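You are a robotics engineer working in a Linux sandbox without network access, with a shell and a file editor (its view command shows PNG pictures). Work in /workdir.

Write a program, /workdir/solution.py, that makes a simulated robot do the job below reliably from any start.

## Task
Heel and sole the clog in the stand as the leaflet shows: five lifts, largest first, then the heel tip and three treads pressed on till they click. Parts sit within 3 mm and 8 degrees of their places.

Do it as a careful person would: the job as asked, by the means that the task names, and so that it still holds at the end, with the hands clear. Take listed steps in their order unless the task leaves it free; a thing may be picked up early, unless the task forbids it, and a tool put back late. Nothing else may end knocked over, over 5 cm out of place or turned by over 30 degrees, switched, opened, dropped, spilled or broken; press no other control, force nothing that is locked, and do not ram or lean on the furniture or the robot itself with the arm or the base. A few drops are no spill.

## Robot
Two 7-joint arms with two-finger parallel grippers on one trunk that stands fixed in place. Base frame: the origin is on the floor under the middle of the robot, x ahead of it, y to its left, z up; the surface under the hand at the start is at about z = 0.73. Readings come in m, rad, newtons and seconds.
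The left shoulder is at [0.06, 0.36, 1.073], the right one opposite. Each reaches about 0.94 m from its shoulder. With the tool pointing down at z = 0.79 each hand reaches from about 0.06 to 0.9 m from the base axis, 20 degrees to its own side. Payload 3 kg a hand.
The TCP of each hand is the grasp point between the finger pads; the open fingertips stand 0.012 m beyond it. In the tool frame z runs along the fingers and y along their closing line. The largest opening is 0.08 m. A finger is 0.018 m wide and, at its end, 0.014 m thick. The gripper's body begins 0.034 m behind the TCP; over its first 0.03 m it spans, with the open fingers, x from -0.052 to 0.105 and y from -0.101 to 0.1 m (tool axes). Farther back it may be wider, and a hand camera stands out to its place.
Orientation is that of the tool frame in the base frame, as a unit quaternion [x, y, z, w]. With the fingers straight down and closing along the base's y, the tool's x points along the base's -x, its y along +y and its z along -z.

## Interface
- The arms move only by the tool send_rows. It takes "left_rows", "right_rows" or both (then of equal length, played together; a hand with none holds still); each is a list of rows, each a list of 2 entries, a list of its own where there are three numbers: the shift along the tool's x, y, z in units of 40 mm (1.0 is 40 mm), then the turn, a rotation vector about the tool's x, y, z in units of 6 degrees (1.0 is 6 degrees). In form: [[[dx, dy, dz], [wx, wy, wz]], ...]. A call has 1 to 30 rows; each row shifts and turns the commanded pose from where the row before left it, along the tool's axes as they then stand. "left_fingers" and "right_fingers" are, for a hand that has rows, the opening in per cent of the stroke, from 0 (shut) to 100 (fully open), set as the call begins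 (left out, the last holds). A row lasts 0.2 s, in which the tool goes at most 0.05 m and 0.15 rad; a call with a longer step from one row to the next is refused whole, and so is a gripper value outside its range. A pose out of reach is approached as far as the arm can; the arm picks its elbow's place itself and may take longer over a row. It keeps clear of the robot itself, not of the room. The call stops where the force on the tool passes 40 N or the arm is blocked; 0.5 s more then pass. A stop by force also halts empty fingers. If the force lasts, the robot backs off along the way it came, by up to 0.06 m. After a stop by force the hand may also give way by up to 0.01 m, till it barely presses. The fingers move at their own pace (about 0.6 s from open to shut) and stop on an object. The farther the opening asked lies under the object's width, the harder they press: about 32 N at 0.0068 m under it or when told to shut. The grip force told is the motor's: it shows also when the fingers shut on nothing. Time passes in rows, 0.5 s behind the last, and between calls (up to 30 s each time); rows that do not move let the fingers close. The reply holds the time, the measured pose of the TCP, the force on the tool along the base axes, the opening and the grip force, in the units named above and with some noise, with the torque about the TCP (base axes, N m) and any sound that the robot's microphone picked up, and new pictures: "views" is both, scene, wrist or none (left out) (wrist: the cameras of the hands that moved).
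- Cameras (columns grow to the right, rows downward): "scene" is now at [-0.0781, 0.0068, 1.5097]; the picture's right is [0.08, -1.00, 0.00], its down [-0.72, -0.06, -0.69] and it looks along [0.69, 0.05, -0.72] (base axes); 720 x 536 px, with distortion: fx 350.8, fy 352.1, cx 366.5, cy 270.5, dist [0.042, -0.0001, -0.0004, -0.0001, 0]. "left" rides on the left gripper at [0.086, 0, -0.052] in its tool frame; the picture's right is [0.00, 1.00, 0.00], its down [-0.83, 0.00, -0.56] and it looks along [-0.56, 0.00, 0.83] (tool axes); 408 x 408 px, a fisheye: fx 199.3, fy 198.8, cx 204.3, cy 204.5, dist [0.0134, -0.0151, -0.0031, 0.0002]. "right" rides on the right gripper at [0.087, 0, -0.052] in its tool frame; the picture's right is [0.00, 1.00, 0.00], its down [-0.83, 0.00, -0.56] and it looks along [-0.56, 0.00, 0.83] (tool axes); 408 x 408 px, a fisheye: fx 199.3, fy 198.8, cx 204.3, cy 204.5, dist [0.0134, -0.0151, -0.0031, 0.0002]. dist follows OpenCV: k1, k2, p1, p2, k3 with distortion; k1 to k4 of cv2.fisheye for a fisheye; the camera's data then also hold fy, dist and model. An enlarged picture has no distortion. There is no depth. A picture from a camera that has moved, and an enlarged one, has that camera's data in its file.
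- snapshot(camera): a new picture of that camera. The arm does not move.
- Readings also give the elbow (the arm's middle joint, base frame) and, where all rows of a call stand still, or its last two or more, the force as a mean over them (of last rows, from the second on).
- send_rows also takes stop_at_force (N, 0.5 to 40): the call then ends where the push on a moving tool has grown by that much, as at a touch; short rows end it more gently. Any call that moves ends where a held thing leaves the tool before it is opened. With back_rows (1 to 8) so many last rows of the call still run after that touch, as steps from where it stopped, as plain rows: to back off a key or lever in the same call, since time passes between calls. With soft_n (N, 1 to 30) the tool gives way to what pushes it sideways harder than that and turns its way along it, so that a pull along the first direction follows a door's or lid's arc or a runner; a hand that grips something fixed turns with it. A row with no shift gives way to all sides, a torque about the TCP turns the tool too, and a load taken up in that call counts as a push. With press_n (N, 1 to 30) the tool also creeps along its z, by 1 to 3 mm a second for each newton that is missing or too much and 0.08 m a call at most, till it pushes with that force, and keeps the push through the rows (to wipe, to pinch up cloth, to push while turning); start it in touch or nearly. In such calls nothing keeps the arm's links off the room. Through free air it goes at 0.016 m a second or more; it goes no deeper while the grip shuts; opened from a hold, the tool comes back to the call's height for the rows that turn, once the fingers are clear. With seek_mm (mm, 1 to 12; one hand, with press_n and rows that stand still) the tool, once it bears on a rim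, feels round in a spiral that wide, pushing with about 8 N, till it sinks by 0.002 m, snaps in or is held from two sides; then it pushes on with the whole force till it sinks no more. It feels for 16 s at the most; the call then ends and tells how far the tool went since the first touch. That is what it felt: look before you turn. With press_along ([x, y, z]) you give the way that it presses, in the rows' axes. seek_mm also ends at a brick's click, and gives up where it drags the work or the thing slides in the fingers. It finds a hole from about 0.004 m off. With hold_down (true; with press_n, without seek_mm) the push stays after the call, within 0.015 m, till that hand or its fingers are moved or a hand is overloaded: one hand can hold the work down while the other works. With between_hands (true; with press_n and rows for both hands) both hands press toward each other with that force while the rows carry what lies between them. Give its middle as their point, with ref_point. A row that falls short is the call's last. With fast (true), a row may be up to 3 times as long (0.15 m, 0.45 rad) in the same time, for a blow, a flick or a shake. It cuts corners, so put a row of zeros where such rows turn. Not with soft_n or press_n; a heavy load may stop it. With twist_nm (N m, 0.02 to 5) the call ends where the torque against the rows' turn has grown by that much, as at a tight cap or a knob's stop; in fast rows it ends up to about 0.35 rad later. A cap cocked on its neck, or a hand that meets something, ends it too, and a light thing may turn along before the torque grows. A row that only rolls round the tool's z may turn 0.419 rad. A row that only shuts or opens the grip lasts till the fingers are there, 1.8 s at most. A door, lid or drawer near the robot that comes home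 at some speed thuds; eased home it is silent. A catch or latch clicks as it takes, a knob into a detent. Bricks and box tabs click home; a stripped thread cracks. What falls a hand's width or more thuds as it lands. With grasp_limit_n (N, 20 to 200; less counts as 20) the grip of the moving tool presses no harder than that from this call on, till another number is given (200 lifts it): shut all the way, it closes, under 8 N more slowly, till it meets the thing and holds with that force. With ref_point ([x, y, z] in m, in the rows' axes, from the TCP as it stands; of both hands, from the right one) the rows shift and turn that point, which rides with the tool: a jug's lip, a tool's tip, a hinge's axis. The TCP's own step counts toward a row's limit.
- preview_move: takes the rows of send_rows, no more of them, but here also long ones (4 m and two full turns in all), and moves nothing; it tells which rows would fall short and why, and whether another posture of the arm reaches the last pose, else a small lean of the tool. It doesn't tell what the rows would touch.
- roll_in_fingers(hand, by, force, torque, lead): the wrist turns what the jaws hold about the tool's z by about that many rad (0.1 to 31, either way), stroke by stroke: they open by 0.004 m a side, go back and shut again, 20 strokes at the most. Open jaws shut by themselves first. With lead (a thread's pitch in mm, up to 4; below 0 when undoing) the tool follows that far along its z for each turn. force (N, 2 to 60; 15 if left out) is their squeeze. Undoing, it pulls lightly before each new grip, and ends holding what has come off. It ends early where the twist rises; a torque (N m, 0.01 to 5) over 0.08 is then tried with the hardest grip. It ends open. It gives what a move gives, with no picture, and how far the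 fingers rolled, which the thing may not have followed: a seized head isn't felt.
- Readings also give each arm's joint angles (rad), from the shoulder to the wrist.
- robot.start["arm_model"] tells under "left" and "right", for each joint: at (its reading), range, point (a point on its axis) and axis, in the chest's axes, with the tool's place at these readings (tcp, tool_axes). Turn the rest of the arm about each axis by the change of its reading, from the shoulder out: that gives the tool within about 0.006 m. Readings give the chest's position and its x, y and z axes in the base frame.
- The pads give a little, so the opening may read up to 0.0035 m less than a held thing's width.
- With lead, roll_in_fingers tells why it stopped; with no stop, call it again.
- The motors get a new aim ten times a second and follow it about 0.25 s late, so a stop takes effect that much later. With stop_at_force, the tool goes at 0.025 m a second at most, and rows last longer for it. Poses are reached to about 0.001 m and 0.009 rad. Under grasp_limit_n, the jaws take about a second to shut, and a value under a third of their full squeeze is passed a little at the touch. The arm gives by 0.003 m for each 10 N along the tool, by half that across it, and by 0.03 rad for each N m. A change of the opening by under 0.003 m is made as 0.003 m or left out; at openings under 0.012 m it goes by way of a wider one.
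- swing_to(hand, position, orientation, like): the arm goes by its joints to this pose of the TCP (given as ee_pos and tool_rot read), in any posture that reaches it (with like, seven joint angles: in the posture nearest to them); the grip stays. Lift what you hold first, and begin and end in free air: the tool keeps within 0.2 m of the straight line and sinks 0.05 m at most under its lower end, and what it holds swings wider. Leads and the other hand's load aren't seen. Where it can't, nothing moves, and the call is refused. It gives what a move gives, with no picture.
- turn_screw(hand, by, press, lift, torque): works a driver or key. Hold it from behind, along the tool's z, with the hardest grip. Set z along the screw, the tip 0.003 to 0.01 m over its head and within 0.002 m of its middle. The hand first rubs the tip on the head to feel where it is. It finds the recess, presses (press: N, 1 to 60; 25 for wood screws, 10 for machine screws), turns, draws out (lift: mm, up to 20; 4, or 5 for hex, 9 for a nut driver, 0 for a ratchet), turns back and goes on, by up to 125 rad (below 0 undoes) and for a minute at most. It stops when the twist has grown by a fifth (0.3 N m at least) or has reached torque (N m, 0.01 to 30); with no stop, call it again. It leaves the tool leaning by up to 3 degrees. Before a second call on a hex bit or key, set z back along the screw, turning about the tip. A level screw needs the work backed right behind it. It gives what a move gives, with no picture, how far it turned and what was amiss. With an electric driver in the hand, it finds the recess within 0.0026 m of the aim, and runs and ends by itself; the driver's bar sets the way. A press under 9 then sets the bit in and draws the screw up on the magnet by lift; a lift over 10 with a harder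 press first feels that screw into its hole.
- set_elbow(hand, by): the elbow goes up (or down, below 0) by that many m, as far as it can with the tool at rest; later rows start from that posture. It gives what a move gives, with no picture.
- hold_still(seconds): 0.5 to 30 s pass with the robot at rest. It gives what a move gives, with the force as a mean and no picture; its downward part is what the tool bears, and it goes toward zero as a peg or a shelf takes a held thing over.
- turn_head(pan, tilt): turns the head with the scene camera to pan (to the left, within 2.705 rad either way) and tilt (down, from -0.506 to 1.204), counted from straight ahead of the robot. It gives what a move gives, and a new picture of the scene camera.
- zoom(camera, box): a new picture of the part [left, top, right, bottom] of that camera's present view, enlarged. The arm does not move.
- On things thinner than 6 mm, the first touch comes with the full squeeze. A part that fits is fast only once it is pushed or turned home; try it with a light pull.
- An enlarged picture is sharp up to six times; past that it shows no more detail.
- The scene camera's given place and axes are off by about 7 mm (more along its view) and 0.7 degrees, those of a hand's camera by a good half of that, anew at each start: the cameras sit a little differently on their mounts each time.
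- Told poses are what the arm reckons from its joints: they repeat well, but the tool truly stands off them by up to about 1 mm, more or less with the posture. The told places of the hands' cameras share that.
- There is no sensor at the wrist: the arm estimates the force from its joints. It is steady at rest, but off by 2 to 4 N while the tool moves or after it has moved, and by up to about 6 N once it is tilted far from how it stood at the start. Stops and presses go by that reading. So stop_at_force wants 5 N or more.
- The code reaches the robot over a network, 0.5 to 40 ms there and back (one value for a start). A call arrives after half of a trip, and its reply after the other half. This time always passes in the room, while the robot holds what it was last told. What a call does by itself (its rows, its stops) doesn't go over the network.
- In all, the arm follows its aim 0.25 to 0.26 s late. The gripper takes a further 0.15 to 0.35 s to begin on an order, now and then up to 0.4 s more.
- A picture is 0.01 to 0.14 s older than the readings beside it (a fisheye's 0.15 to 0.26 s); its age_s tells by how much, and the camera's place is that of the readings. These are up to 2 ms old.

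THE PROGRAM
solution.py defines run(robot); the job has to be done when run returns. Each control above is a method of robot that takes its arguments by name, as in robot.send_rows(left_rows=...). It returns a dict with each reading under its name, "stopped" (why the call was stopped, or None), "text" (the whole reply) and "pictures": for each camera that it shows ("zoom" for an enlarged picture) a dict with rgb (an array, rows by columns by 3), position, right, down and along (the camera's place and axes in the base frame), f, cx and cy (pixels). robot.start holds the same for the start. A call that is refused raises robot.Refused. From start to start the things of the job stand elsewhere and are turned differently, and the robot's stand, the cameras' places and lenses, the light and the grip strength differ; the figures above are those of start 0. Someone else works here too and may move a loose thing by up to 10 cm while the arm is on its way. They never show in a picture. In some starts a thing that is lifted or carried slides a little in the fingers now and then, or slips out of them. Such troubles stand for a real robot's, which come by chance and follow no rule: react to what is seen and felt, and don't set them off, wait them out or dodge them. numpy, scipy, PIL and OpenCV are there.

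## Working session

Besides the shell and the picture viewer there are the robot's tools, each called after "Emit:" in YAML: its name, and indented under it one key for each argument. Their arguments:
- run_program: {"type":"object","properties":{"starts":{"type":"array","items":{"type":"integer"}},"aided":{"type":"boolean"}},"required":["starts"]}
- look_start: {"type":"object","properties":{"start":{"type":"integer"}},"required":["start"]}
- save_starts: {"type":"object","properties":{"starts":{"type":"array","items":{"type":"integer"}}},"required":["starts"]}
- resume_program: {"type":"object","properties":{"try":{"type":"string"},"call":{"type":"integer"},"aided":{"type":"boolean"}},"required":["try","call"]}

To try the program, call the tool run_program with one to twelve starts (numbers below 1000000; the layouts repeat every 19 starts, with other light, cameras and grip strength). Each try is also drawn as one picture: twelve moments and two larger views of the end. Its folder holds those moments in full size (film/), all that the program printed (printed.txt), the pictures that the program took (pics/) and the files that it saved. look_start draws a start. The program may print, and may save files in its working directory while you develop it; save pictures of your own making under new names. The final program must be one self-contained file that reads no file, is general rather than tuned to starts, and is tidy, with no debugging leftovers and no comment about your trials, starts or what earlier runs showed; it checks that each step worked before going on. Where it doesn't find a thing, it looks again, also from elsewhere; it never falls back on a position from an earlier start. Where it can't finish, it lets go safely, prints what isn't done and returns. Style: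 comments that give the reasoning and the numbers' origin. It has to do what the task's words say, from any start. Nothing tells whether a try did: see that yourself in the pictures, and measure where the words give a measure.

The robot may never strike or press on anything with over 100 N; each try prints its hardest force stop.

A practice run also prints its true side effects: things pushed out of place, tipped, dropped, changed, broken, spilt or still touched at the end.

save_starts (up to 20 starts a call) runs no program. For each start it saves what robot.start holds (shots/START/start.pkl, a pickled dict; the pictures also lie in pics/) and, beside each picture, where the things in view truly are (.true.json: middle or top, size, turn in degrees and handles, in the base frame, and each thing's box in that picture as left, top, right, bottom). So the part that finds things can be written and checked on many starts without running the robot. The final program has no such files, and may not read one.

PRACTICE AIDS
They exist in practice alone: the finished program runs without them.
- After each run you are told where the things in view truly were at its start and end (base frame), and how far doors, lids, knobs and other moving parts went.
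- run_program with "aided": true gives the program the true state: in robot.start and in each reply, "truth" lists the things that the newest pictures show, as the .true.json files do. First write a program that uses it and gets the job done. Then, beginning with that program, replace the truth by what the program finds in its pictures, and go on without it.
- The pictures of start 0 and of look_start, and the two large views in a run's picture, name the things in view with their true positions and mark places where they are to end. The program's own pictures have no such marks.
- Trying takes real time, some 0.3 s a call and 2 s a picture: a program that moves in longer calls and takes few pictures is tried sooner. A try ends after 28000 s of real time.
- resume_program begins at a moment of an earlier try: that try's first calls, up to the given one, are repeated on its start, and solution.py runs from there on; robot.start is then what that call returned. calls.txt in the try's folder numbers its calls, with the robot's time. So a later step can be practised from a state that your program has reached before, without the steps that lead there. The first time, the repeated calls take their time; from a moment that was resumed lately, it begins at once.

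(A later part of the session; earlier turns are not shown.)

```bash
cd /workdir && cat src/a_geometry.py src/b_shapes.py
```

```text
"""Heel and sole a clog: five lifts over the two heel pins, then heel tip and treads pressed home.

Lengths are in mm and angles in degrees; metres appear only in the calls to the robot.

The holes clear the pins by 0.4 mm, while a hand camera is mounted several mm off. So each hand
camera is first calibrated against its own finger pads and the clog. Every thing is then located
by fitting the contour of its measured shape to the edges in a picture, and a held part and its
place on the clog are measured by the same camera just before they are joined.
"""
import copy
import functools
import itertools

import cv2
import numpy as np
from numpy.lib.stride_tricks import sliding_window_view
from scipy.linalg import eigvalsh
from scipy.optimize import linear_sum_assignment
from scipy.spatial import ConvexHull
from scipy.spatial.transform import Rotation

UP = np.array([0.0, 0.0, 1.0])
inverse = np.linalg.inv


class Trouble(Exception):
    """A step did not work."""


class NotFound(Trouble):
    """A thing did not turn up in any search, so there is no use in trying again."""


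# ---------------------------------------------------------------------------------------------
# Poses (4 x 4 matrices) and convex solids
# ---------------------------------------------------------------------------------------------

def pose(x=0.0, y=0.0, z=0.0, about_x=0.0, about_y=0.0, yaw=0.0):
    """A shift and a turn; the three angles are a rotation vector."""
    matrix = np.eye(4)
    matrix[:3, :3] = cv2.Rodrigues(np.radians([about_x, about_y, yaw], dtype=float))[0]
    matrix[:3, 3] = x, y, z
    return matrix


def difference(start, end):
    """The six numbers for which start @ pose(*numbers) is end."""
    step = inverse(start) @ end
    return np.r_[step[:3, 3], Rotation.from_matrix(step[:3, :3]).as_rotvec(degrees=True)]


def apart(first, second):
    """Distance and angle between two poses."""
    step = difference(first, second)
    return np.linalg.norm(step[:3]), np.linalg.norm(step[3:])


def apply(matrix, points):
    return np.asarray(points, float) @ matrix[:3, :3].T + matrix[:3, 3]


def unit(vectors):
    return vectors / (np.linalg.norm(vectors, axis=-1, keepdims=True) + 1e-12)


def wrap(angle):
    return (angle + 180.0) % 360.0 - 180.0


def yaw_of(matrix):
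    """Heading of a pose, taken from its y axis, which a leaning hand keeps level."""
    forward = np.cross(matrix[:3, 1], UP) * np.sign(matrix[2, 2])
    return np.degrees(np.arctan2(forward[1], forward[0]))


def tilt_of(matrix):
    return np.degrees(np.arccos(min(1.0, abs(matrix[2, 2]))))


def at_height(matrix, z):
    return pose(z=z - matrix[2, 3]) @ matrix


def hand_down(x, y, z, yaw, lean=0.0):
    """A tool pose with the fingers down and the camera toward yaw; lean lifts the camera."""
    return pose(x, y, z, yaw=yaw) @ pose(about_x=180) @ pose(about_y=lean)


def box(xs, ys, zs):
    return np.array(list(itertools.product(xs, ys, zs)), float)


class Solid:
    """The convex hull of some points."""

    def __init__(self, corners):
        hull = ConvexHull(corners)
        self.corners = hull.points[hull.vertices]
        self.planes = np.unique(hull.equations.round(4), axis=0)

    def hides(self, eye, points, margin):
        """Which points lie in or behind the solid, grown by margin, as seen from eye."""
        at_eye = self.planes[:, :3] @ eye + self.planes[:, 3] - margin
        at_end = points @ self.planes[:, :3].T + self.planes[:, 3] - margin
        fall = at_eye - at_end
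        crossing = at_eye / np.where(abs(fall) < 1e-9, 1e-9, fall)
        enter = np.where(fall > -1e-9, crossing, 0.0).max(axis=1)
        leave = np.where(fall > -1e-9, 1.0, crossing).min(axis=1)
        return np.maximum(enter, 0.0) < np.minimum(leave, 1.0)

    def top(self, where, places):
        """Height of the solid, set at where, over some places (x, y); 0 beside it."""
        planes = self.planes @ inverse(where)
        rising = np.where(abs(planes[:, 2]) < 1e-4, 1e-4, planes[:, 2])
        heights = -(places @ planes[:, :2].T + planes[:, 3]) / rising
        top = heights[:, rising > 0].min(axis=1)
        return np.where(top >= heights[:, rising < 0].max(axis=1), top, 0.0)


def hidden(eye, points, blockers):
    """Which points are hidden from eye by any of the blockers: (solid, its pose, margin)."""
    result = np.zeros(len(points), bool)
    for solid, where, margin in blockers:
        back = inverse(where)
        result |= solid.hides(apply(back, eye), apply(back, points), margin)
    return result


# ---------------------------------------------------------------------------------------------
# The kit and the hand, as measured in enlarged pictures. A shape's contour(eye) gives points
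# and tangents, in the shape's own frame, along which an eye sees edges.
# ---------------------------------------------------------------------------------------------

TABLE_Z = 730.0                     # given, roughly; the height of the clog then corrects it
MAT_THICK = 6.0
THICK = 10.0                        # of every part
SEAT_Z, SOLE_Z = 40.0, 90.0         # heel seat and forepart over the mat
PIN_TOP, STUD_TOP = 96.0, 95.0
PINS_X = (-96.0, -78.0)             # the clog's x runs from its middle toward the toe
HEEL_X = -89.0                      # centre of the round back of every lift
STUDS = ((28.0, 13.0), (62.0, 17.0), (96.0, 8.0))       # x and half spacing of each pair
RIB_HALF, RIB_FOOT = 1.7, 9.1       # half the width of a tread's ribs, and where they begin
HOLE_RADIUS, PIN_RADIUS, PIN_END_RADIUS = 2.87, 2.46, 1.29

FINGER_TIP = 12.0                   # given: the fingertips stand this far beyond the TCP
PALM = 34.0                         # given: the gripper's body begins this far behind it
STROKE = 80.0


def circle(centre, radius, degrees):
    """Points and tangents of a level arc."""
    out = np.c_[np.cos(np.radians(degrees)), np.sin(np.radians(degrees)), np.zeros(len(degrees))]
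    return np.asarray(centre) + radius * out, np.cross(UP, out)


def segment(start, end, count):
    start, end = np.asarray(start, float), np.asarray(end, float)
    return np.linspace(start, end, count), np.tile(unit(end - start), (count, 1))


def join(pieces):
    return tuple(np.concatenate(column) for column in zip(*pieces))


def rounded_outline(arcs, spacing=1.6):
    """Points and tangents round a chain of arcs (x, y, radius, from, to) joined by straights."""
    curves = []
    for x, y, radius, start, end in arcs:
        count = max(2, int(np.radians(end - start) * radius / spacing) + 1)
        curves.append(circle((x, y, 0), radius, np.linspace(start, end, count)))
    pieces = []
    for curve, following in zip(curves, curves[1:] + curves[:1]):
        start, end = curve[0][-1], following[0][0]
        points, tangents = segment(start, end, int(np.linalg.norm(end - start) / spacing) + 1)
        pieces += [curve, (points[1:-1], tangents[1:-1])]
    return join(pieces)


def grazing_normal(points, tangents, eye):
    """The outward surface normal at which the line of sight just grazes an edge."""
    normal = unit(np.cross(tangents, eye - points))
    return normal * np.sign(np.sum(normal * np.cross(tangents, UP), axis=1))[:, None]


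class Part:
    """A flat part. Its frame lies on its underside, with x toward the toe once it is mounted."""

    def __init__(self, name, arcs, height, bevel, seat, grips, soft, sockets, ribs=()):
        self.name, self.height, self.bevel, self.soft = name, height, bevel, soft
        self.is_lift = name.endswith("lift")    # its sockets go right through, and have play
        self.sockets = sockets                  # x and y of each
        self.ribs = ribs                        # x and half length of the ribs on its top
        self.seat = seat                        # its pose on the clog
        self.grips = grips                      # (x of the TCP, yaw of the hand) for mounting it
        self.rim, self.tangents = rounded_outline(arcs)
        self.outward = np.cross(self.tangents, UP)
        self.middle = (self.rim.min(axis=0) + self.rim.max(axis=0)) / 2
        moments = cv2.moments(self.rim[:, :2].astype(np.float32))
        self.centroid = np.array([moments["m10"] / moments["m00"], 0.0, 0.0])
        self.radius = np.linalg.norm(self.rim, axis=1).max()
        self.plane_z = height
        self.squash = np.eye(4)
        self.solid = Solid(np.r_[self.rim[::2], self.rim[::2] + height * UP])

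    def squeezed(self, along, by):
        """The part as it is when the jaws shorten it along some direction."""
        part, shrink = copy.copy(self), np.eye(4)
        shrink[:3, :3] -= np.outer(along, along) * by / np.ptp(self.rim @ along)
        part.squash = pose(*self.middle) @ shrink @ pose(*-self.middle)
        return part

    def contour(self, eye, enlarged=False):
        # The silhouette runs along the far end of the sides that face the eye, along the near
        # end of the others, and straight up where the two meet.
        below = eye[2] < 0
        facing = np.sum((eye - self.rim) * self.outward, axis=1) > 0
        core = self.rim - self.bevel * self.outward
        core[:, 2] = np.where(facing != below, self.bevel, self.height - self.bevel)
        pieces = [(core + self.bevel * grazing_normal(core, self.tangents, eye), self.tangents)]
        for index in np.flatnonzero(facing != np.roll(facing, 1)):
            sight = unit((eye - self.rim[index]) * [1, 1, 0])
            side = np.cross(sight, UP)
            side *= np.sign(side @ self.outward[index])
            foot = self.rim[np.argmax(self.rim @ side)] if abs(side @ self.outward[index]) > 0.9 \
                else self.rim[index]
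            slant = np.linalg.norm((eye - foot)[:2]) / np.linalg.norm(eye - foot)
            if slant > 0.4:
                pieces.append(segment(foot + 2.5 * UP, foot + (self.height - 2.5) * UP, 4))
        for x, y in self.sockets if below or self.is_lift else ():
            pieces.append(circle((x, y, 0 if below else self.height), HOLE_RADIUS, np.arange(0, 360, 30)))
        for (x, half), side in itertools.product(self.ribs if enlarged and not below else (), (-1, 1)):
            edge = x + side * RIB_HALF
            # Seen at a slant, the near flank of a rib is a dark line with two edges.
            flank = side * unit(eye - [edge, 0, THICK])[0] > 0.55
            for z in (THICK, RIB_FOOT) if flank else (THICK,):
                pieces.append(segment((edge, 3 - half, z), (edge, half - 3, z), 9 if flank else 4))
            pieces.append(segment((x - 0.7, side * half, THICK - 0.2), (x + 0.7, side * half, THICK - 0.2), 2))
        points, tangents = join(pieces)
        return apply(self.squash, points), tangents


def heel_part(name, layer):
    """Lifts and tip are D-shaped, share their flat front and lose 2 mm of radius per layer."""
    radius, front, bevel = 28.95 - 2 * layer, 25.9, 0.6
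    arcs = [(0, 0, radius, 90, 270), (front - bevel, bevel - radius, bevel, 270, 360),
            (front - bevel, radius - bevel, bevel, 0, 90)]
    # Across, the 18 mm pads just lie on the straight sides; lengthwise they take both ends.
    grips = [(8.0, 0), (8.0, 180), ((front - radius) / 2, 90), ((front - radius) / 2, 270)]
    seat = pose(HEEL_X, 0, SEAT_Z + layer * THICK)
    return Part(name, arcs, 9.95, bevel, seat, grips, soft=layer == 5, sockets=[(x - HEEL_X, 0) for x in PINS_X])


def tread(name, studs, rear_width, front_width, yaws, soft=True):
    """Treads are trapezoids, 30 mm long, with round corners and their sockets half way along."""
    corner = 3.0
    slope = np.arctan2(rear_width - front_width, 60.0)
    inner_x = 15.0 - corner
    middle = (rear_width + front_width) / 4 - corner / np.cos(slope)
    rear, front, angle = middle + inner_x * np.tan(slope), middle - inner_x * np.tan(slope), np.degrees(slope)
    arcs = [(inner_x, front, corner, 0, 90 - angle), (-inner_x, rear, corner, 90 - angle, 180),
            (-inner_x, -rear, corner, 180, 270 + angle), (inner_x, -front, corner, 270 + angle, 360)]
    ribs = [(at, (rear_width + front_width) / 4 - at * np.tan(slope) - 4) for at in np.linspace(-10, 10, 4)]
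    x, y = studs
    return Part(name, arcs, 9.5, 0.85, pose(x, 0, SOLE_Z), [(0.0, yaw) for yaw in yaws], soft, [(0, -y), (0, y)], ribs)


HEEL_PARTS = [heel_part(name, layer) for layer, name in enumerate(
    ["largest lift", "large lift", "medium lift", "small lift", "smallest lift", "heel tip"])]
# The leaflet puts the treads on in one step. The two that taper strongly are held by their
# parallel ends, so they go first, while there is still room for a finger between them.
TREADS = [tread("toe plate", STUDS[2], 49.9, 28.0, (90, 270), soft=False),
          tread("ball tread", STUDS[0], 46.0, 58.1, (90, 270)),
          tread("front tread", STUDS[1], 58.0, 52.0, (0, 180))]
PARTS = HEEL_PARTS + TREADS
TURN_OVER = pose(z=THICK, about_x=180)  # leaves a part's outline where it was


class Clog:
    """The clog as it lies in its stand. Its frame is on the mat, under its middle."""

    # x, half width and height of the upturned face; a 2 mm chamfer runs along its sides.
    STATIONS = np.array([
        (-120, 6.7, 40), (-112.3, 18.8, 40), (-102, 26, 40), (-88, 29.1, 40), (-61, 28.1, 40),
        (-45.2, 27.1, 45.8), (-27.2, 28.1, 61.7), (-3, 33.4, 86.1), (11.8, 36.1, 90),
        (44.3, 39, 90), (74.1, 36.3, 90), (97.7, 28.2, 90), (112, 18, 90), (120, 6.1, 90)], float)
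    plane_z = (SEAT_Z + SOLE_Z) / 2
    radius = 125.0

    def __init__(self):
        corners = np.r_[self.STATIONS * [1, -1, 1], self.STATIONS[::-1]]
        pieces = []
        for start, end in zip(corners, np.roll(corners, -1, axis=0)):
            count = max(3, int(np.linalg.norm(end - start) / 3.5))
            points, tangents = segment(start, end, count + 2)
            pieces.append((points[1:-1], tangents[1:-1]))
        self.rim, self.tangents = join(pieces)
        self.shoulder = self.rim + 2.0 * (np.sign(self.rim) * [0, 1, 0] - UP)
        self.outward = unit(np.cross(self.tangents, UP))
        self.posts = [(x, 0.0, SEAT_Z, PIN_TOP) for x in PINS_X]
        self.posts += [(x, side * y, SOLE_Z, STUD_TOP) for x, y in STUDS for side in (-1, 1)]
        self.pins = [Solid(box((x - 2.5, x + 2.5), (y - 2.5, y + 2.5), (foot, top))) for x, y, foot, top in self.posts]
        self.body = [self.slab(self.STATIONS[first:last]) for first, last in ((0, 5), (4, 7), (6, 9), (8, 14))]
        # The stand: foot plate, heel rest with its stops, toe rest with its stops; then the strap.
        self.stand = [Solid(box(xs, (-half, half), zs)) for xs, half, zs in (
            ((-135, 135), 45, (0, 10)), ((-122, -73), 35, (0, 35)), ((-128, -121), 15, (0, 38)),
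            ((84, 120), 36, (0, 68)), ((84, 93), 39, (0, 76)), ((120, 127), 15, (0, 88)), ((14, 76), 42, (30, 74)))]

    @staticmethod
    def slab(stations):
        top = np.r_[stations, stations * [1, -1, 1]]
        return Solid(np.r_[top, top - 18 * UP])

    def contour(self, eye, enlarged=False):
        # The sides that face the eye end among straps and stops, so only the others are used.
        far = np.sum(unit(eye - self.rim) * self.outward, axis=1) < 0.03
        normal = grazing_normal(self.rim, self.tangents, eye)
        outer = np.sum((self.shoulder - self.rim) * normal, axis=1) > 0
        pieces = [(np.where(outer[:, None], self.shoulder, self.rim)[far], self.tangents[far])]
        for x, y, foot, top in self.posts:
            pieces.append(circle((x, y, top), PIN_END_RADIUS, np.arange(0, 360, 45)))
            side = PIN_RADIUS * unit(np.cross(eye - [x, y, 0], UP))
            count = 14 if foot == SEAT_Z else 2
            for flank in (side, -side):
                pieces.append(segment(flank + [x, y, foot + 1], flank + [x, y, top - 2.5], count))
        points, tangents = join(pieces)
        seen = ~hidden(eye, points, [(solid, np.eye(4), -0.7) for solid in self.body[2:]])
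        return points[seen], tangents[seen]


class FinishedClog:
    """The sample that stands on the mat: the same clog, right way up."""

    plane_z, radius = 55.0, 125.0

    def __init__(self, clog):
        def footbed(face):
            x, y, z = face.T
            return np.c_[x, y + 2 * np.sign(y), SOLE_Z + THICK - z + np.interp(x, (-55, -10, 110), (15.7, 22, 24))]

        off_strap = abs(clog.rim[:, 0] - 45) > 33
        self.rim, self.tangents = footbed(clog.rim[off_strap]), clog.tangents[off_strap] * [1, 1, -1]
        arch = np.array([(42, 0), (42, 45), (30, 72), (14, 83), (0, 86)])     # the strap, at its rear
        self.body = [Solid([(x, side * y, z * share) for x, share in ((13, 1), (77, 0.82))
                            for y, z in arch for side in (-1, 1)])]
        for stations in (clog.STATIONS[:7], clog.STATIONS[6:9], clog.STATIONS[10:]):
            top = footbed(np.r_[stations, stations * [1, -1, 1]])
            self.body.append(Solid(np.r_[top, top * [1, 1, 0]]))

    def contour(self, eye, enlarged=False):
        far = np.sum(unit(eye - self.rim) * np.cross(self.tangents, UP), axis=1) < 0.2
        far &= ~hidden(eye, self.rim, [(self.body[0], np.eye(4), -3)])
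        return self.rim[far], self.tangents[far]


class Mat:
    """The work mat. Its frame is in the middle of its top, with x across it."""

    half = np.array([130.0, 360.0])

    def __init__(self):
        corners = np.array([(1, -1, 0), (1, 1, 0), (-1, 1, 0), (-1, -1, 0)]) * np.r_[self.half, 0]
        self.rim, self.tangents = join([segment(start, end, int(np.linalg.norm(end - start) / 8))
                                        for start, end in zip(corners, np.roll(corners, -1, axis=0))])

    def contour(self, eye, enlarged=False):
        facing = np.sum((eye - self.rim) * np.cross(self.tangents, UP), axis=1) > 0
        return self.rim - MAT_THICK * np.outer(facing, UP), self.tangents

    def beyond(self, where, points):
        """How far points lie outside the mat; below 0 on it."""
        return (abs(apply(inverse(where), points)[:, :2]) - self.half).max(axis=1)


CLOG, MAT = Clog(), Mat()
SAMPLE = FinishedClog(CLOG)


def pad_edges(opening):
    """Straight edges of the black pads and their white backing, in the tool frame."""
    edges = [((7, 1.5, 11.42), (7, 7.5, 11.42)), ((-9, 1.5, -5.12), (-9, 6.5, -5.12)),
             ((9, 9.4, 8), (9, 9.4, -4)), ((9, 14.35, 8), (9, 14.35, -4)),
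             ((7, 8.5, -5.12), (-7, 8.5, -5.12))]
    shift = np.array([0, opening / 2, 0])
    return join([segment((start + shift) * [1, side, 1], (end + shift) * [1, side, 1], 6)
                 for start, end in edges for side in (-1, 1)])


PAD = Solid(box((-9, 9), (0, 14.5), (-5.5, FINGER_TIP)))
FINGER = Solid(np.r_[box((-9, 9), (8, 16), (-5,)), box((-11, 11), (14, 27), (-22, -PALM))])
HAND_BODY = Solid(box((-20, 20), (-101, 101), (-PALM, -100)))


def filled(xs, ys, zs, spacing):
    """Points all through a box."""
    return box(*(np.linspace(*ends, int(abs(ends[1] - ends[0]) / step) + 2) for ends, step in zip((xs, ys, zs), spacing)))


FINGER_POINTS = np.r_[filled((-9, 9), (0, 14.5), (FINGER_TIP, -5), (3, 3, 10)),
                      filled((-11, 11), (5, 27), (-14, -PALM), (4, 4, 12))]
HAND_POINTS = np.r_[filled((-19, 19), (-101, 101), (-PALM, -50), (7, 7, 25)),       # the gripper's body
                    filled((-26, 26), (-103, 103), (-75, -130), (14, 9, 30)),       # widening to the wrist
                    filled((-53, -28), (-17, 17), (-44, -84), (7, 7, 25)),          # a box on its back
                    filled((72, 108), (-14, 14), (-48, -80), (7, 7, 25)),           # the camera
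                    filled((28, 72), (-8, 8), (-68, -90), (7, 9, 25)),              # and its bracket
                    filled((-48, 48), (-48, 48), (-105, -260), (16, 16, 50))]       # the wrist


def hand_blockers(tool, opening):
    """What hides things from the hand's own camera."""
    jaws = [tool @ pose(yaw=yaw) @ pose(y=opening / 2) for yaw in (0, 180)]
    return [(solid, jaw, 0.8) for jaw in jaws for solid in (PAD, FINGER)] + [(HAND_BODY, tool, 1.0)]
```

```bash
cd /workdir && cat src/c_vision.py
```

```text
# ---------------------------------------------------------------------------------------------
# Pictures, and fitting shapes to them
# ---------------------------------------------------------------------------------------------

HELD = (3, 3, 3, 3, 3, 6)           # how far a held part may be off a guess: x, y, z and three turns
REACHES = (3.0, 2.0, 1.2, 0.8)      # how far from a contour edges are sought, in each step of a fit


def camera_pose(picture):
    matrix = np.eye(4)
    axes = np.array([picture["right"], picture["down"], picture["along"]], float).T
    matrix[:3, :3] = Rotation.from_matrix(axes).as_matrix()
    matrix[:3, 3] = 1000 * np.asarray(picture["position"], float)
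    return matrix


def project(lens, camera, points):
    """Pixels of points, for a pinhole, radially distorting or fisheye lens."""
    local = apply(inverse(camera), points)
    sideways = np.hypot(local[:, 0], local[:, 1]) + 1e-9
    if lens.get("model") == "fisheye":
        angle = np.minimum(np.arctan2(sideways, local[:, 2]), 1.5)
        radius = angle * np.polyval(np.r_[lens["dist"][::-1], 1], angle ** 2)
    else:
        radius = np.minimum(sideways / np.maximum(local[:, 2], 1e-3), 5.0)
        if lens.get("model") == "radial":
            radius = radius * (1 + lens["dist"][0] * radius ** 2)
    focal = [lens["f"], lens.get("fy", lens["f"])]
    return local[:, :2] * (radius / sideways)[:, None] * focal + [lens["cx"], lens["cy"]]


def sample(image, pixels):
    return cv2.remap(image, pixels.astype(np.float32), None, cv2.INTER_LINEAR,
                     borderMode=cv2.BORDER_REPLICATE)


def plane_grid(frame, xs, ys, z=0.0):
    """Points of a level grid in a frame, indexed [x, y]."""
    grid = np.stack(np.meshgrid(xs, ys, [z], indexing="ij"), axis=-1)[:, :, 0]
    return apply(frame, grid.reshape(-1, 3))


class View:
    """A picture and where it was taken from. A hand's view follows that hand's calibration."""

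    def __init__(self, picture, arm=None):
        self.lens, self.arm, self.told = picture, arm, camera_pose(picture)
        self.enlarged = picture.get("model") not in ("fisheye", "radial")
        self.blockers = []
        if arm:
            # The camera's axes are told ten times finer than the tool's quaternion.
            self.tool = self.told @ inverse(arm.told_mount)
            self.tool[:3, 3] = arm.tool[:3, 3]
            self.opening = arm.opening
            self.blockers = hand_blockers(self.tool, arm.opening)
        self.rgb = np.asarray(picture["rgb"], np.float32) / 255
        self.size = np.array(self.rgb.shape[1::-1])
        self.develop(self.rgb)

    def develop(self, rgb):
        self.lab = cv2.GaussianBlur(cv2.cvtColor(rgb, cv2.COLOR_RGB2Lab), (0, 0), 0.8)
        # Most of any picture is plain, so its median gradient is its grain.
        self.grain = max(0.15, np.median(np.linalg.norm(self.lab[2:] - self.lab[:-2], axis=2)) / 2)

    def brightened(self):
        """The view with its shadows lifted. Black parts then show in them, but edges are less true."""
        view = copy.copy(self)
        view.develop(np.minimum(1, self.rgb + 0.2 * (1 - np.exp(-self.rgb / 0.08))))
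        return view

    @property
    def camera(self):
        return self.tool @ self.arm.mount if self.arm else self.told

    @property
    def eye(self):
        return self.camera[:3, 3]

    def project(self, points):
        return project(self.lens, self.camera, points)

    def scale(self, point):
        """Pixels per mm at a point."""
        sight = point - self.eye
        ends = self.project(np.array([point, point + unit(np.cross(self.camera[:3, 1], sight))]))
        return max(0.05, np.linalg.norm(ends[1] - ends[0]))

    def sees(self, points, blockers=None):
        """Which points are in the picture and, if blockers are given, not hidden."""
        pixels = self.project(points)
        seen = np.all((pixels > 3) & (pixels < self.size - 4), axis=1)
        if self.lens.get("model") == "fisheye":             # its corners are black
            seen &= np.linalg.norm(pixels - self.size / 2, axis=1) < 0.51 * self.size[0]
        if blockers is not None:
            seen[seen] = ~hidden(self.eye, points[seen], self.blockers + list(blockers))
        return seen


class Edges:
    """The picture's edges next to a predicted contour: one search across each of its points."""

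    def __init__(self, view, points, tangents, frame, reach):
        self.view, self.points = view, points
        placed = apply(frame, points)
        at = view.project(placed)
        along = unit(view.project(placed + 0.1 * tangents @ frame[:3, :3].T) - at)
        self.normals = along[:, ::-1] * [1, -1]
        self.scale = view.scale(placed.mean(axis=0))
        span = max(3, int(round(reach * self.scale)))
        steps = np.arange(-span - 1, span + 2)
        lines = at[:, None] + steps[:, None] * self.normals[:, None]
        profile = np.mean([sample(view.lab, lines + aside * along[:, None]) for aside in (-1, 0, 1)], axis=0)
        slope = np.linalg.norm(profile[:, 2:] - profile[:, :-2], axis=2) / 2
        before, here, after = slope[:, :-2], slope[:, 1:-1], slope[:, 2:]
        merit = here * ((here > before) & (here >= after)) * np.exp(-(steps[2:-2] / span) ** 2)
        best = (np.arange(len(points)), merit.argmax(axis=1))
        bend = np.minimum(before[best] - 2 * here[best] + after[best], -1e-6)
        offset = steps[2:-2][best[1]] + np.clip((before[best] - after[best]) / (2 * bend), -0.5, 0.5)
        self.found = at + offset[:, None] * self.normals
        self.weights = np.clip(merit[best] / view.grain / 3 - 0.5, 0, 1)
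        # The shapes are known to about 0.15 mm, an edge is found to about 0.4 px.
        self.sigma = np.hypot(0.15 * self.scale, 0.4)
        self.tolerance = max(1.5, span / 3 / self.sigma)

    def misses(self, frame, camera):
        """How far the contour lies from the edges, in standard deviations."""
        at = project(self.view.lens, camera, apply(frame, self.points))
        return np.sum((at - self.found) * self.normals, axis=1) / self.sigma

    def hits(self, frame):
        """How well each point of the contour lies on an edge, 0 to 1."""
        return self.weights / (1 + (self.misses(frame, self.view.camera) / 2) ** 4)


def contour_edges(view, shape, where, reach, blockers):
    """Edges for the visible contour of a shape, or None if next to nothing of it shows."""
    points, tangents = shape.contour(apply(inverse(where), view.eye), view.scale(where[:3, 3]) > 3)
    seen = view.sees(apply(where, points), blockers)
    return Edges(view, points[seen], tangents[seen], where, reach) if seen.sum() >= 15 else None


def adjust(misses, matches, sigmas, drift):
    """One robust Gauss-Newton step. The unknowns have already drifted from their prior values."""
    weights = np.concatenate([edges.weights for edges in matches])
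    tolerance = np.concatenate([np.full(len(edges.weights), edges.tolerance) for edges in matches])
    start = misses(np.zeros(len(sigmas)))
    jacobian = np.array([(misses(step) - start) / 0.01 for step in 0.01 * np.eye(len(sigmas))]).T
    stiffness = 1 / np.square(sigmas)
    step = np.zeros(len(sigmas))
    for _ in range(8):
        # Neighbouring points err alike, so each counts as a third of a measurement.
        trust = weights / 3 / (1 + ((start + jacobian @ step) / tolerance) ** 2)
        step = -np.linalg.solve(jacobian.T @ (jacobian * trust[:, None]) + np.diag(stiffness),
                                jacobian.T @ (trust * start) + stiffness * drift)
    return step


def score_of(fitted):
    return fitted[1]


def agreement(matches, where):
    """The share of the visible contour that lies on an edge of the picture."""
    return float(np.mean(np.concatenate([edges.hits(where) for edges in matches])))


def agreement_all_round(matches, where):
    """Half of this goes by the direction that agrees least, for two parallel lines are no part."""
    least = [eigvalsh(edges.normals.T @ (edges.normals * edges.hits(where)[:, None]),
                      edges.normals.T @ edges.normals + 0.01 * np.eye(2))[0] for edges in matches]
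    return (agreement(matches, where) + float(np.mean(least))) / 2


def fit(shape, guess, views, sigmas, blockers=(), reaches=REACHES, judge=agreement):
    """Refine a pose against the views. Returns the pose and its agreement, 0 to 1."""
    where = guess
    for reach in reaches:
        matches = [edges for view in views if (edges := contour_edges(view, shape, where, reach, blockers))]
        if not matches:
            return guess, 0.0

        def misses(step):
            moved = where @ pose(*step)
            return np.concatenate([edges.misses(moved, edges.view.camera) for edges in matches])

        where = where @ pose(*adjust(misses, matches, sigmas, difference(guess, where)))
    return where, judge(matches, where)


def contrast(part, where, views, blockers):
    """The share of a part's border whose colour outside differs from that of the part's top."""
    differs = []
    for view in views:
        facing = np.sum((apply(inverse(where), view.eye) - part.rim) * part.outward, axis=1) > 0
        inside = apply(where, part.rim - 2.5 * part.outward + part.height * UP)
        outside = apply(where, part.rim + 2.5 * part.outward + part.height * np.outer(~facing, UP))
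        seen = view.sees(inside, blockers) & view.sees(outside, blockers)
        if seen.sum() >= 15:
            # Lightness counts half, as shadows change it.
            inner, outer = (sample(view.lab, view.project(points[seen])[None])[0] * [0.5, 1, 1]
                            for points in (inside, outside))
            spread, step = (np.linalg.norm(colours - np.median(inner, axis=0), axis=1) for colours in (inner, outer))
            differs.append(np.clip(step / (np.percentile(spread, 75) + 1.0) - 1, 0, 1))
    return float(np.mean(np.concatenate(differs))) if differs else 0.0


def sockets_show(part, where, view):
    """Whether the upturned face of a part has its sockets. They are under half as light as the face."""
    height = THICK if where[2, 2] > 0 else 0
    shades = []
    for x, y in part.sockets:
        rings = [circle((x, y - np.copysign(aside, y), height), 1.8, np.arange(0, 360, 30))[0] for aside in (0, 6.5)]
        shades.append([np.median(sample(view.lab, view.project(apply(where, ring))[None])[0, :, 0]) for ring in rings])
    return all(socket < 0.75 * face for socket, face in shades)


def fit_part(part, guess, views, sigmas, blockers, reaches=REACHES):
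    """Like fit, for a part that may not be there at all, or not that way up."""
    close = views[0].enlarged
    where, score = fit(part, guess, views, sigmas, blockers, reaches, agreement_all_round if close else agreement)
    if not close:                               # from afar, the grain of wood can pass for a contour
        score *= contrast(part, where, views, blockers)
    elif not part.is_lift and sockets_show(part, where, views[0]) != (where[2, 2] < 0):
        score /= 2
    # The rest of an outline that is partly hidden may be the mat's edge or a clog's.
    top = apply(where, part.rim + (part.height if where[2, 2] > 0 else 0) * UP)
    veiled = np.mean([hidden(view.eye, top, blockers) for view in views])
    return where, score * (1 - 0.7 * veiled)


DIRECTIONS = 18


def edge_maps(view, frame, half, step, z, blockers):
    """For each direction, how well an edge runs that way on a plane seen in the view."""
    axis = np.arange(-half, half + 1) * step
    points = plane_grid(frame, axis, axis, z)
    shape = (len(axis), len(axis))
    shrink = max(1.0, step * view.scale(frame[:3, 3]))
    source = view.lab if shrink < 1.5 else cv2.GaussianBlur(view.lab, (0, 0), 0.45 * shrink)
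    flat = sample(source, view.project(points).reshape(*shape, 2))
    dx, dy = (cv2.Sobel(flat, -1, *order, scale=1 / 8) for order in ((0, 1), (1, 0)))
    xx, yy, xy = (dx * dx).sum(axis=2), (dy * dy).sum(axis=2), (dx * dy).sum(axis=2)
    unseen = ~view.sees(points, blockers).reshape(shape)
    floor = 1.0 + 2 * np.median(np.sqrt(xx + yy))
    maps = []
    for angle in np.arange(DIRECTIONS) * np.pi / DIRECTIONS:
        c, s = np.cos(angle), np.sin(angle)
        along = np.sqrt(abs(c * c * xx + 2 * c * s * xy + s * s * yy))
        across = np.sqrt(abs(s * s * xx - 2 * c * s * xy + c * c * yy))
        response = np.clip((across - along) / (across + floor), 0, 1).astype(np.float32)
        response = cv2.dilate(response, np.ones((3, 3), np.uint8))
        response[unseen] = 0.3                  # what is hidden speaks neither for nor against
        maps.append((255 * response).astype(np.uint8))
    return np.array(maps)


def search(view, shapes, frame, radius, yaws, step, blockers=()):
    """Slide and turn the shapes' contours over the plane of frame, within radius of its origin.

    Returns the best (score, shape, pose) of each shape and yaw, best first."""
    shifts = int(np.ceil(radius / step))
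    margin = int((max(shape.radius for shape in shapes) + 25) / step)
    plane_z = shapes[0].plane_z
    maps = edge_maps(view, frame, shifts + margin, step, plane_z, blockers)
    windows = sliding_window_view(maps, (2 * shifts + 1,) * 2, axis=(1, 2))
    eye = apply(inverse(frame), view.eye)

    def on_plane(points):
        return (eye + (points - eye) * ((eye[2] - plane_z) / (eye[2] - points[:, 2]))[:, None])[:, :2]

    results = []
    for shape, yaw in itertools.product(shapes, yaws):
        turn = pose(yaw=yaw)
        points, tangents = shape.contour(apply(turn.T, eye))
        flat = on_plane(apply(turn, points))
        heading = on_plane(apply(turn, points + 0.1 * tangents)) - flat
        direction = np.round(np.arctan2(heading[:, 1], heading[:, 0]) / np.pi * DIRECTIONS).astype(int)
        cells = np.clip(np.round(flat / step).astype(int) + margin, 0, 2 * margin)
        scores = windows[direction % DIRECTIONS, cells[:, 0], cells[:, 1]].sum(axis=0, dtype=np.uint32)
        best = np.array(np.unravel_index(scores.argmax(), scores.shape))
        results.append((scores.max() / 255 / len(points), shape, frame @ pose(*(best - shifts) * step, yaw=yaw)))
    return sorted(results, key=lambda result: -result[0])


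def fit_held(part, view, grip, widely=True):
    """How a part sits in the fingers now. Returns the tool's pose in its frame and the agreement."""
    guess = view.tool @ inverse(grip)

    def between_pads(where):
        rim = apply(inverse(view.tool) @ where, part.rim + part.height / 2 * UP)
        sides = rim[abs(rim[:, 0]) < 9, 1]
        return np.array([sides.min(), sides.max()]) if len(sides) else np.zeros(2)

    def attempt(where, reaches):
        # Only its size in the picture tells how far off it is, so the squeeze must be right.
        for stage in (reaches, (1.2, 0.8), (0.8, 0.8)):
            # The pads give by 0.8 mm; what more the opening lacks, rubber has given.
            lack = np.clip(np.ptp(between_pads(where)) - view.opening - 0.8, 0, 3.5 * part.soft)
            along = unit((inverse(where) @ view.tool)[:3, 1] * [1, 1, 0])
            where, score = fit(part.squeezed(along, lack), where, [view], HELD, reaches=stage)
        score *= abs(between_pads(where) - np.array([-0.5, 0.5]) * view.opening).max() < 3
        # Of two fits that are about as good, the one nearer to how it sat before is the likelier.
        return score - np.dot(apart(guess, where), (0.006, 0.003)), where, score

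    def starts():
        yield guess
        # It may have turned as the jaws shut, slid down, or swung about their closing line.
        for swing, sunk in itertools.product((0, 8, -8, 16, -16, 26, -26, 38, -38) if widely else (), (0, 4)):
            frame = view.tool @ pose(z=6 + sunk, about_y=swing) @ pose(z=-6) @ inverse(grip)
            yield search(view, [part], frame, 14, range(-48, 49, 3), 1.0)[0][2]

    fits = []
    for start in starts():
        # A wide search for edges can take a strong one nearby for a faint one that is right.
        fits += [attempt(start, reaches) for reaches in ((1.0, 0.8), (3.0, 2.0, 1.2))]
        _, where, score = max(fits, key=lambda result: result[0])
        if score > 0.85:
            break
    return inverse(where) @ view.tool, score


def calibrate(arm, views, clog, blockers):
    """Fit a hand camera's mount, and the clog with it, to views taken with open fingers.

    The pads tie the camera to the tool; the clog, seen from several sides, shows its tilt.
    Returns the clog's pose and its agreement."""
    sigmas = np.array([5, 5, 8, 0.7, 0.7, 0.7, 20, 20, 5, 0.15, 0.15, 5])
    guess = clog
    for reach in (8, 5, 3, 2, 1.2, 1.2):
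        pads = [Edges(view, *pad_edges(view.opening), view.tool, min(reach, 1.5))
                for view in views if view.sees(apply(view.tool, pad_edges(view.opening)[0])).all()]
        rims = [edges for view in views if (edges := contour_edges(view, CLOG, clog, reach, blockers))]
        if not rims:
            return guess, 0.0

        def misses(step):
            mount, moved = arm.mount @ pose(*step[:6]), clog @ pose(*step[6:])
            return np.concatenate([edges.misses(edges.view.tool, edges.view.tool @ mount) for edges in pads]
                                  + [edges.misses(moved, edges.view.tool @ mount) for edges in rims])

        step = adjust(misses, pads + rims, sigmas,
                      np.r_[difference(arm.told_mount, arm.mount), difference(guess, clog)])
        arm.mount, clog = arm.mount @ pose(*step[:6]), clog @ pose(*step[6:])
    return clog, agreement(rims, clog)


def find_pads(arm, views):
    """A first correction of a hand camera's mount: the shift that puts the pads on their edges."""
    points, tangents = pad_edges(views[0].opening)
    shifts = plane_grid(np.eye(4), *[np.arange(-12, 12.1, 0.75)] * 2)
    best = (-1.0, None)
    slopes = np.mean([np.square([cv2.Sobel(view.lab[:, :, 0], -1, *order) for order in ((1, 0), (0, 1))])
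                      for view in views], axis=0) ** 0.25
    for depth in np.arange(-21, 21.1, 1.5):
        offsets = (shifts + depth * UP) @ arm.told_mount[:3, :3].T
        at = project(views[0].lens, arm.told_mount, (points - offsets[:, None]).reshape(-1, 3))
        at = at.reshape(len(offsets), -1, 2)
        level = abs(tangents[:, 1])             # edges along y run level in the picture
        contrast = level * (sample(slopes[1], at) - sample(slopes[0], at) / 2) + (1 - level) * sample(slopes[0], at)
        scores = contrast.mean(axis=1)
        if scores.max() > best[0]:
            best = (scores.max(), offsets[scores.argmax()])
    arm.mount = pose(*best[1]) @ arm.told_mount
```

```bash
cd /workdir && cat src/d_arm.py
```

```text
# ---------------------------------------------------------------------------------------------
# The arms
# ---------------------------------------------------------------------------------------------

ROW_MM, ROW_DEGREES, ROWS_PER_CALL = 40.0, 6.0, 30      # units and limit of send_rows
STILL = [[0.0, 0.0, 0.0], [0.0, 0.0, 0.0]]
LOWER_HALF = unit(box(*[np.linspace(-2.5, 2.5, 11)] * 2, (-1,)))        # of a ball


class Arm:
    """One arm with its hand camera. It keeps track of the pose that it has been commanded to."""

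    def __init__(self, robot, side):
        self.robot, self.side = robot, side
        self.outward = 1 if side == "left" else -1
        self.reading = robot.start
        self.lens = robot.start["pictures"][side]
        self.aim = self.tool
        self.clicked = False                    # set when a click is heard while this arm moves
        self.told_mount = inverse(self.tool) @ camera_pose(self.lens)
        self.mount = self.told_mount
        shoulder = np.add(robot.start["chest position"], robot.start["arm_model"][side]["point"][0])
        self.shoulder = 1000 * shoulder

    @property
    def tool(self):
        matrix = np.eye(4)
        matrix[:3, :3] = Rotation.from_quat(self.reading[self.side + "_tool_rot"]).as_matrix()
        matrix[:3, 3] = 1000 * np.array(self.reading[self.side + "_ee_pos"])
        return matrix

    @property
    def opening(self):
        return 1000 * self.reading[self.side + "_grip_width"]

    @property
    def joints(self):
        return list(self.reading[self.side + "_joint angles"])

    def wrist(self, tool):
        """Where the last joint but one is: 207 mm up the tool and 88 mm toward the shoulder."""
        along = tool[:3, 2]
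        offset = self.shoulder - (tool[:3, 3] - 207 * along)
        return tool[:3, 3] - 207 * along + 88 * unit(offset - (offset @ along) * along)

    def stretch(self, tool):
        return np.linalg.norm(self.wrist(tool) - self.shoulder)

    def forearm(self, tool):
        """Points on the underside of the forearm, with the elbow up. It bulges on its inner side."""
        wrist, span = self.wrist(tool), self.stretch(tool)
        # Upper arm and forearm are 327 and 393 mm long; the forearm is cranked by 12 degrees.
        dip = 12 + np.degrees(np.arccos(min(1.0, (span ** 2 + 393 ** 2 - 327 ** 2) / (2 * span * 393))))
        ahead = apply(pose(0, 0, 0, *dip * unit(np.cross(UP, wrist - self.shoulder))), (wrist - self.shoulder) / span)
        aside = self.outward * unit(np.cross(tool[:3, 2], ahead))
        return np.concatenate([wrist - back * ahead + out * aside + radius * LOWER_HALF for back, out, radius in (
            (0, -10, 55), (0, 30, 55), (0, 70, 55), (70, 80, 38), (130, 75, 38), (210, 15, 65), (290, 0, 62))])

    def twist(self, tool):
        """The last joint's angle, counted from the middle of its range of 164 degrees each way."""
        bearing = np.degrees(np.arctan2(*(tool[:3, 3] - self.shoulder)[1::-1]))
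        return wrap(self.outward * (yaw_of(tool) - 180 - bearing) + 45)

    def reaches(self, tool):
        # preview_move puts the limit at a stretch of 720 mm.
        return self.stretch(tool) < 718 and abs(self.twist(tool)) < 150

    def rows_through(self, poses, step, turn):
        rows, here = [], self.aim
        for there in poses:
            shift, spin = np.split(difference(here, there), 2)
            count = int(np.ceil(max(np.linalg.norm(shift) / step, np.linalg.norm(spin) / turn, 1e-6)))
            for done in range(count):
                axes = pose(0, 0, 0, *spin * done / count)[:3, :3]
                rows.append([(shift @ axes / count / ROW_MM).tolist(), (spin / count / ROW_DEGREES).tolist()])
            here = there
        return rows

    def previews_well(self, goal):
        """Whether the robot itself finds a pose in reach."""
        reply = self.robot.preview_move(**{self.side + "_rows": self.rows_through([goal], 1000, 120)})
        return "fall short" not in reply["text"]

    def send(self, rows, opening=None, **options):
        if opening is not None:
            options[self.side + "_fingers"] = float(np.clip(100 * opening / STROKE, 0, 100))
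        self.reading = self.robot.send_rows(**{self.side + "_rows": rows}, **options)
        self.clicked |= "snap" in str(self.reading.get("heard"))
        return self.reading

    def move(self, *poses, step=40.0, **options):
        """Go through the poses and come to rest. False if a force or a lost load stopped the arm."""
        for _ in range(3):
            # Pictures are up to 0.26 s old, and the tool creeps for a second after its last row.
            rows = self.rows_through(poses, step, 7.5) + [STILL] * 4
            for first in range(0, len(rows), ROWS_PER_CALL):
                if self.send(rows[first:first + ROWS_PER_CALL], **options)["stopped"]:
                    self.aim = self.tool
                    return False
            distance, angle = apart(poses[-1], self.tool)
            if distance < 4.0 and angle < 2.0:
                # Friction leaves the tool a little off its aim; leaning the reckoned aim toward
                # the reading keeps it from drifting without copying that noise.
                self.aim = poses[-1] @ pose(*0.25 * difference(poses[-1], self.tool))
                return True
            self.aim, poses = self.tool, poses[-1:]
        raise Trouble(f"the {self.side} arm falls short of its goal")

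    def swing(self, goal, like):
        """Go to a pose by the joints, in the posture nearest to like. False if the arm was stopped."""
        try:
            self.reading = self.robot.swing_to(
                hand=self.side, position=(goal[:3, 3] / 1000).tolist(),
                orientation=Rotation.from_matrix(goal[:3, :3]).as_quat().tolist(), like=like)
        except self.robot.Refused:
            return False
        self.aim = self.tool
        return not self.reading["stopped"]

    def feel(self, goal, step):
        """Move by short rows until something is touched. True if nothing was."""
        # The force reading is off by up to 4 N in motion.
        return self.move(goal, step=step, stop_at_force=8.0)

    def press(self, force, **options):
        """Push straight down for a while."""
        down = -self.tool[2, :3]
        self.send([STILL] * 10, press_n=force, press_along=down.tolist(), **options)
        self.aim = self.tool

    def press_till_click(self):
        # Push fits take up to 30 N.
        for force in (20, 30):
            if not self.clicked:
                self.press(force)

    def settle(self, target):
        """Work off what friction has left between the tool and the target."""
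        for _ in range(3):
            error = difference(self.tool, target)
            if np.linalg.norm(error[:3]) < 0.4 and np.linalg.norm(error[3:]) < 0.5:
                break
            self.move(self.aim @ pose(*0.8 * error))

    def grip(self, opening):
        self.send([STILL] * 6, opening)

    def look(self):
        return View(self.robot.snapshot(camera=self.side)["pictures"][self.side], self)

    def look_at(self, points, margin=8.0):
        """An enlarged view of the points and margin mm round them."""
        camera = self.tool @ self.mount
        pixels = project(self.lens, camera, points)
        size = self.lens["rgb"].shape[0]
        margin *= self.lens["f"] / np.linalg.norm(np.mean(points, axis=0) - camera[:3, 3])
        # Under a sixth of the picture shows no more detail; over two thirds it is too skewed.
        side = int(np.clip(np.ptp(pixels, axis=0).max() + 2 * margin, size / 6, size / 1.5))
        corner = np.clip((pixels.min(axis=0) + pixels.max(axis=0) - side) / 2, 0, size - side)
        left, top = corner.astype(int).tolist()
        reply = self.robot.zoom(camera=self.side, box=[left, top, left + side, top + side])
        return View(reply["pictures"]["zoom"], self)

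    def turning_path(self, start, end, turn=20.0, step=80.0):
        """Poses from start to end that take the last joint the way round that its range allows."""
        swing = self.outward * (self.twist(end) - self.twist(start))
        swing += wrap(yaw_of(end) - yaw_of(start) - swing)
        rest = difference(pose(yaw=swing) @ start, end)[3:]
        count = int(max(abs(swing) / turn, apart(start, end)[0] / step)) + 1
        poses = []
        for share in np.arange(1, count + 1) / count:
            between = pose(yaw=share * swing) @ start @ pose(0, 0, 0, *share * rest)
            between[:3, 3] = (1 - share) * start[:3, 3] + share * end[:3, 3]
            poses.append(between)
        return poses
```

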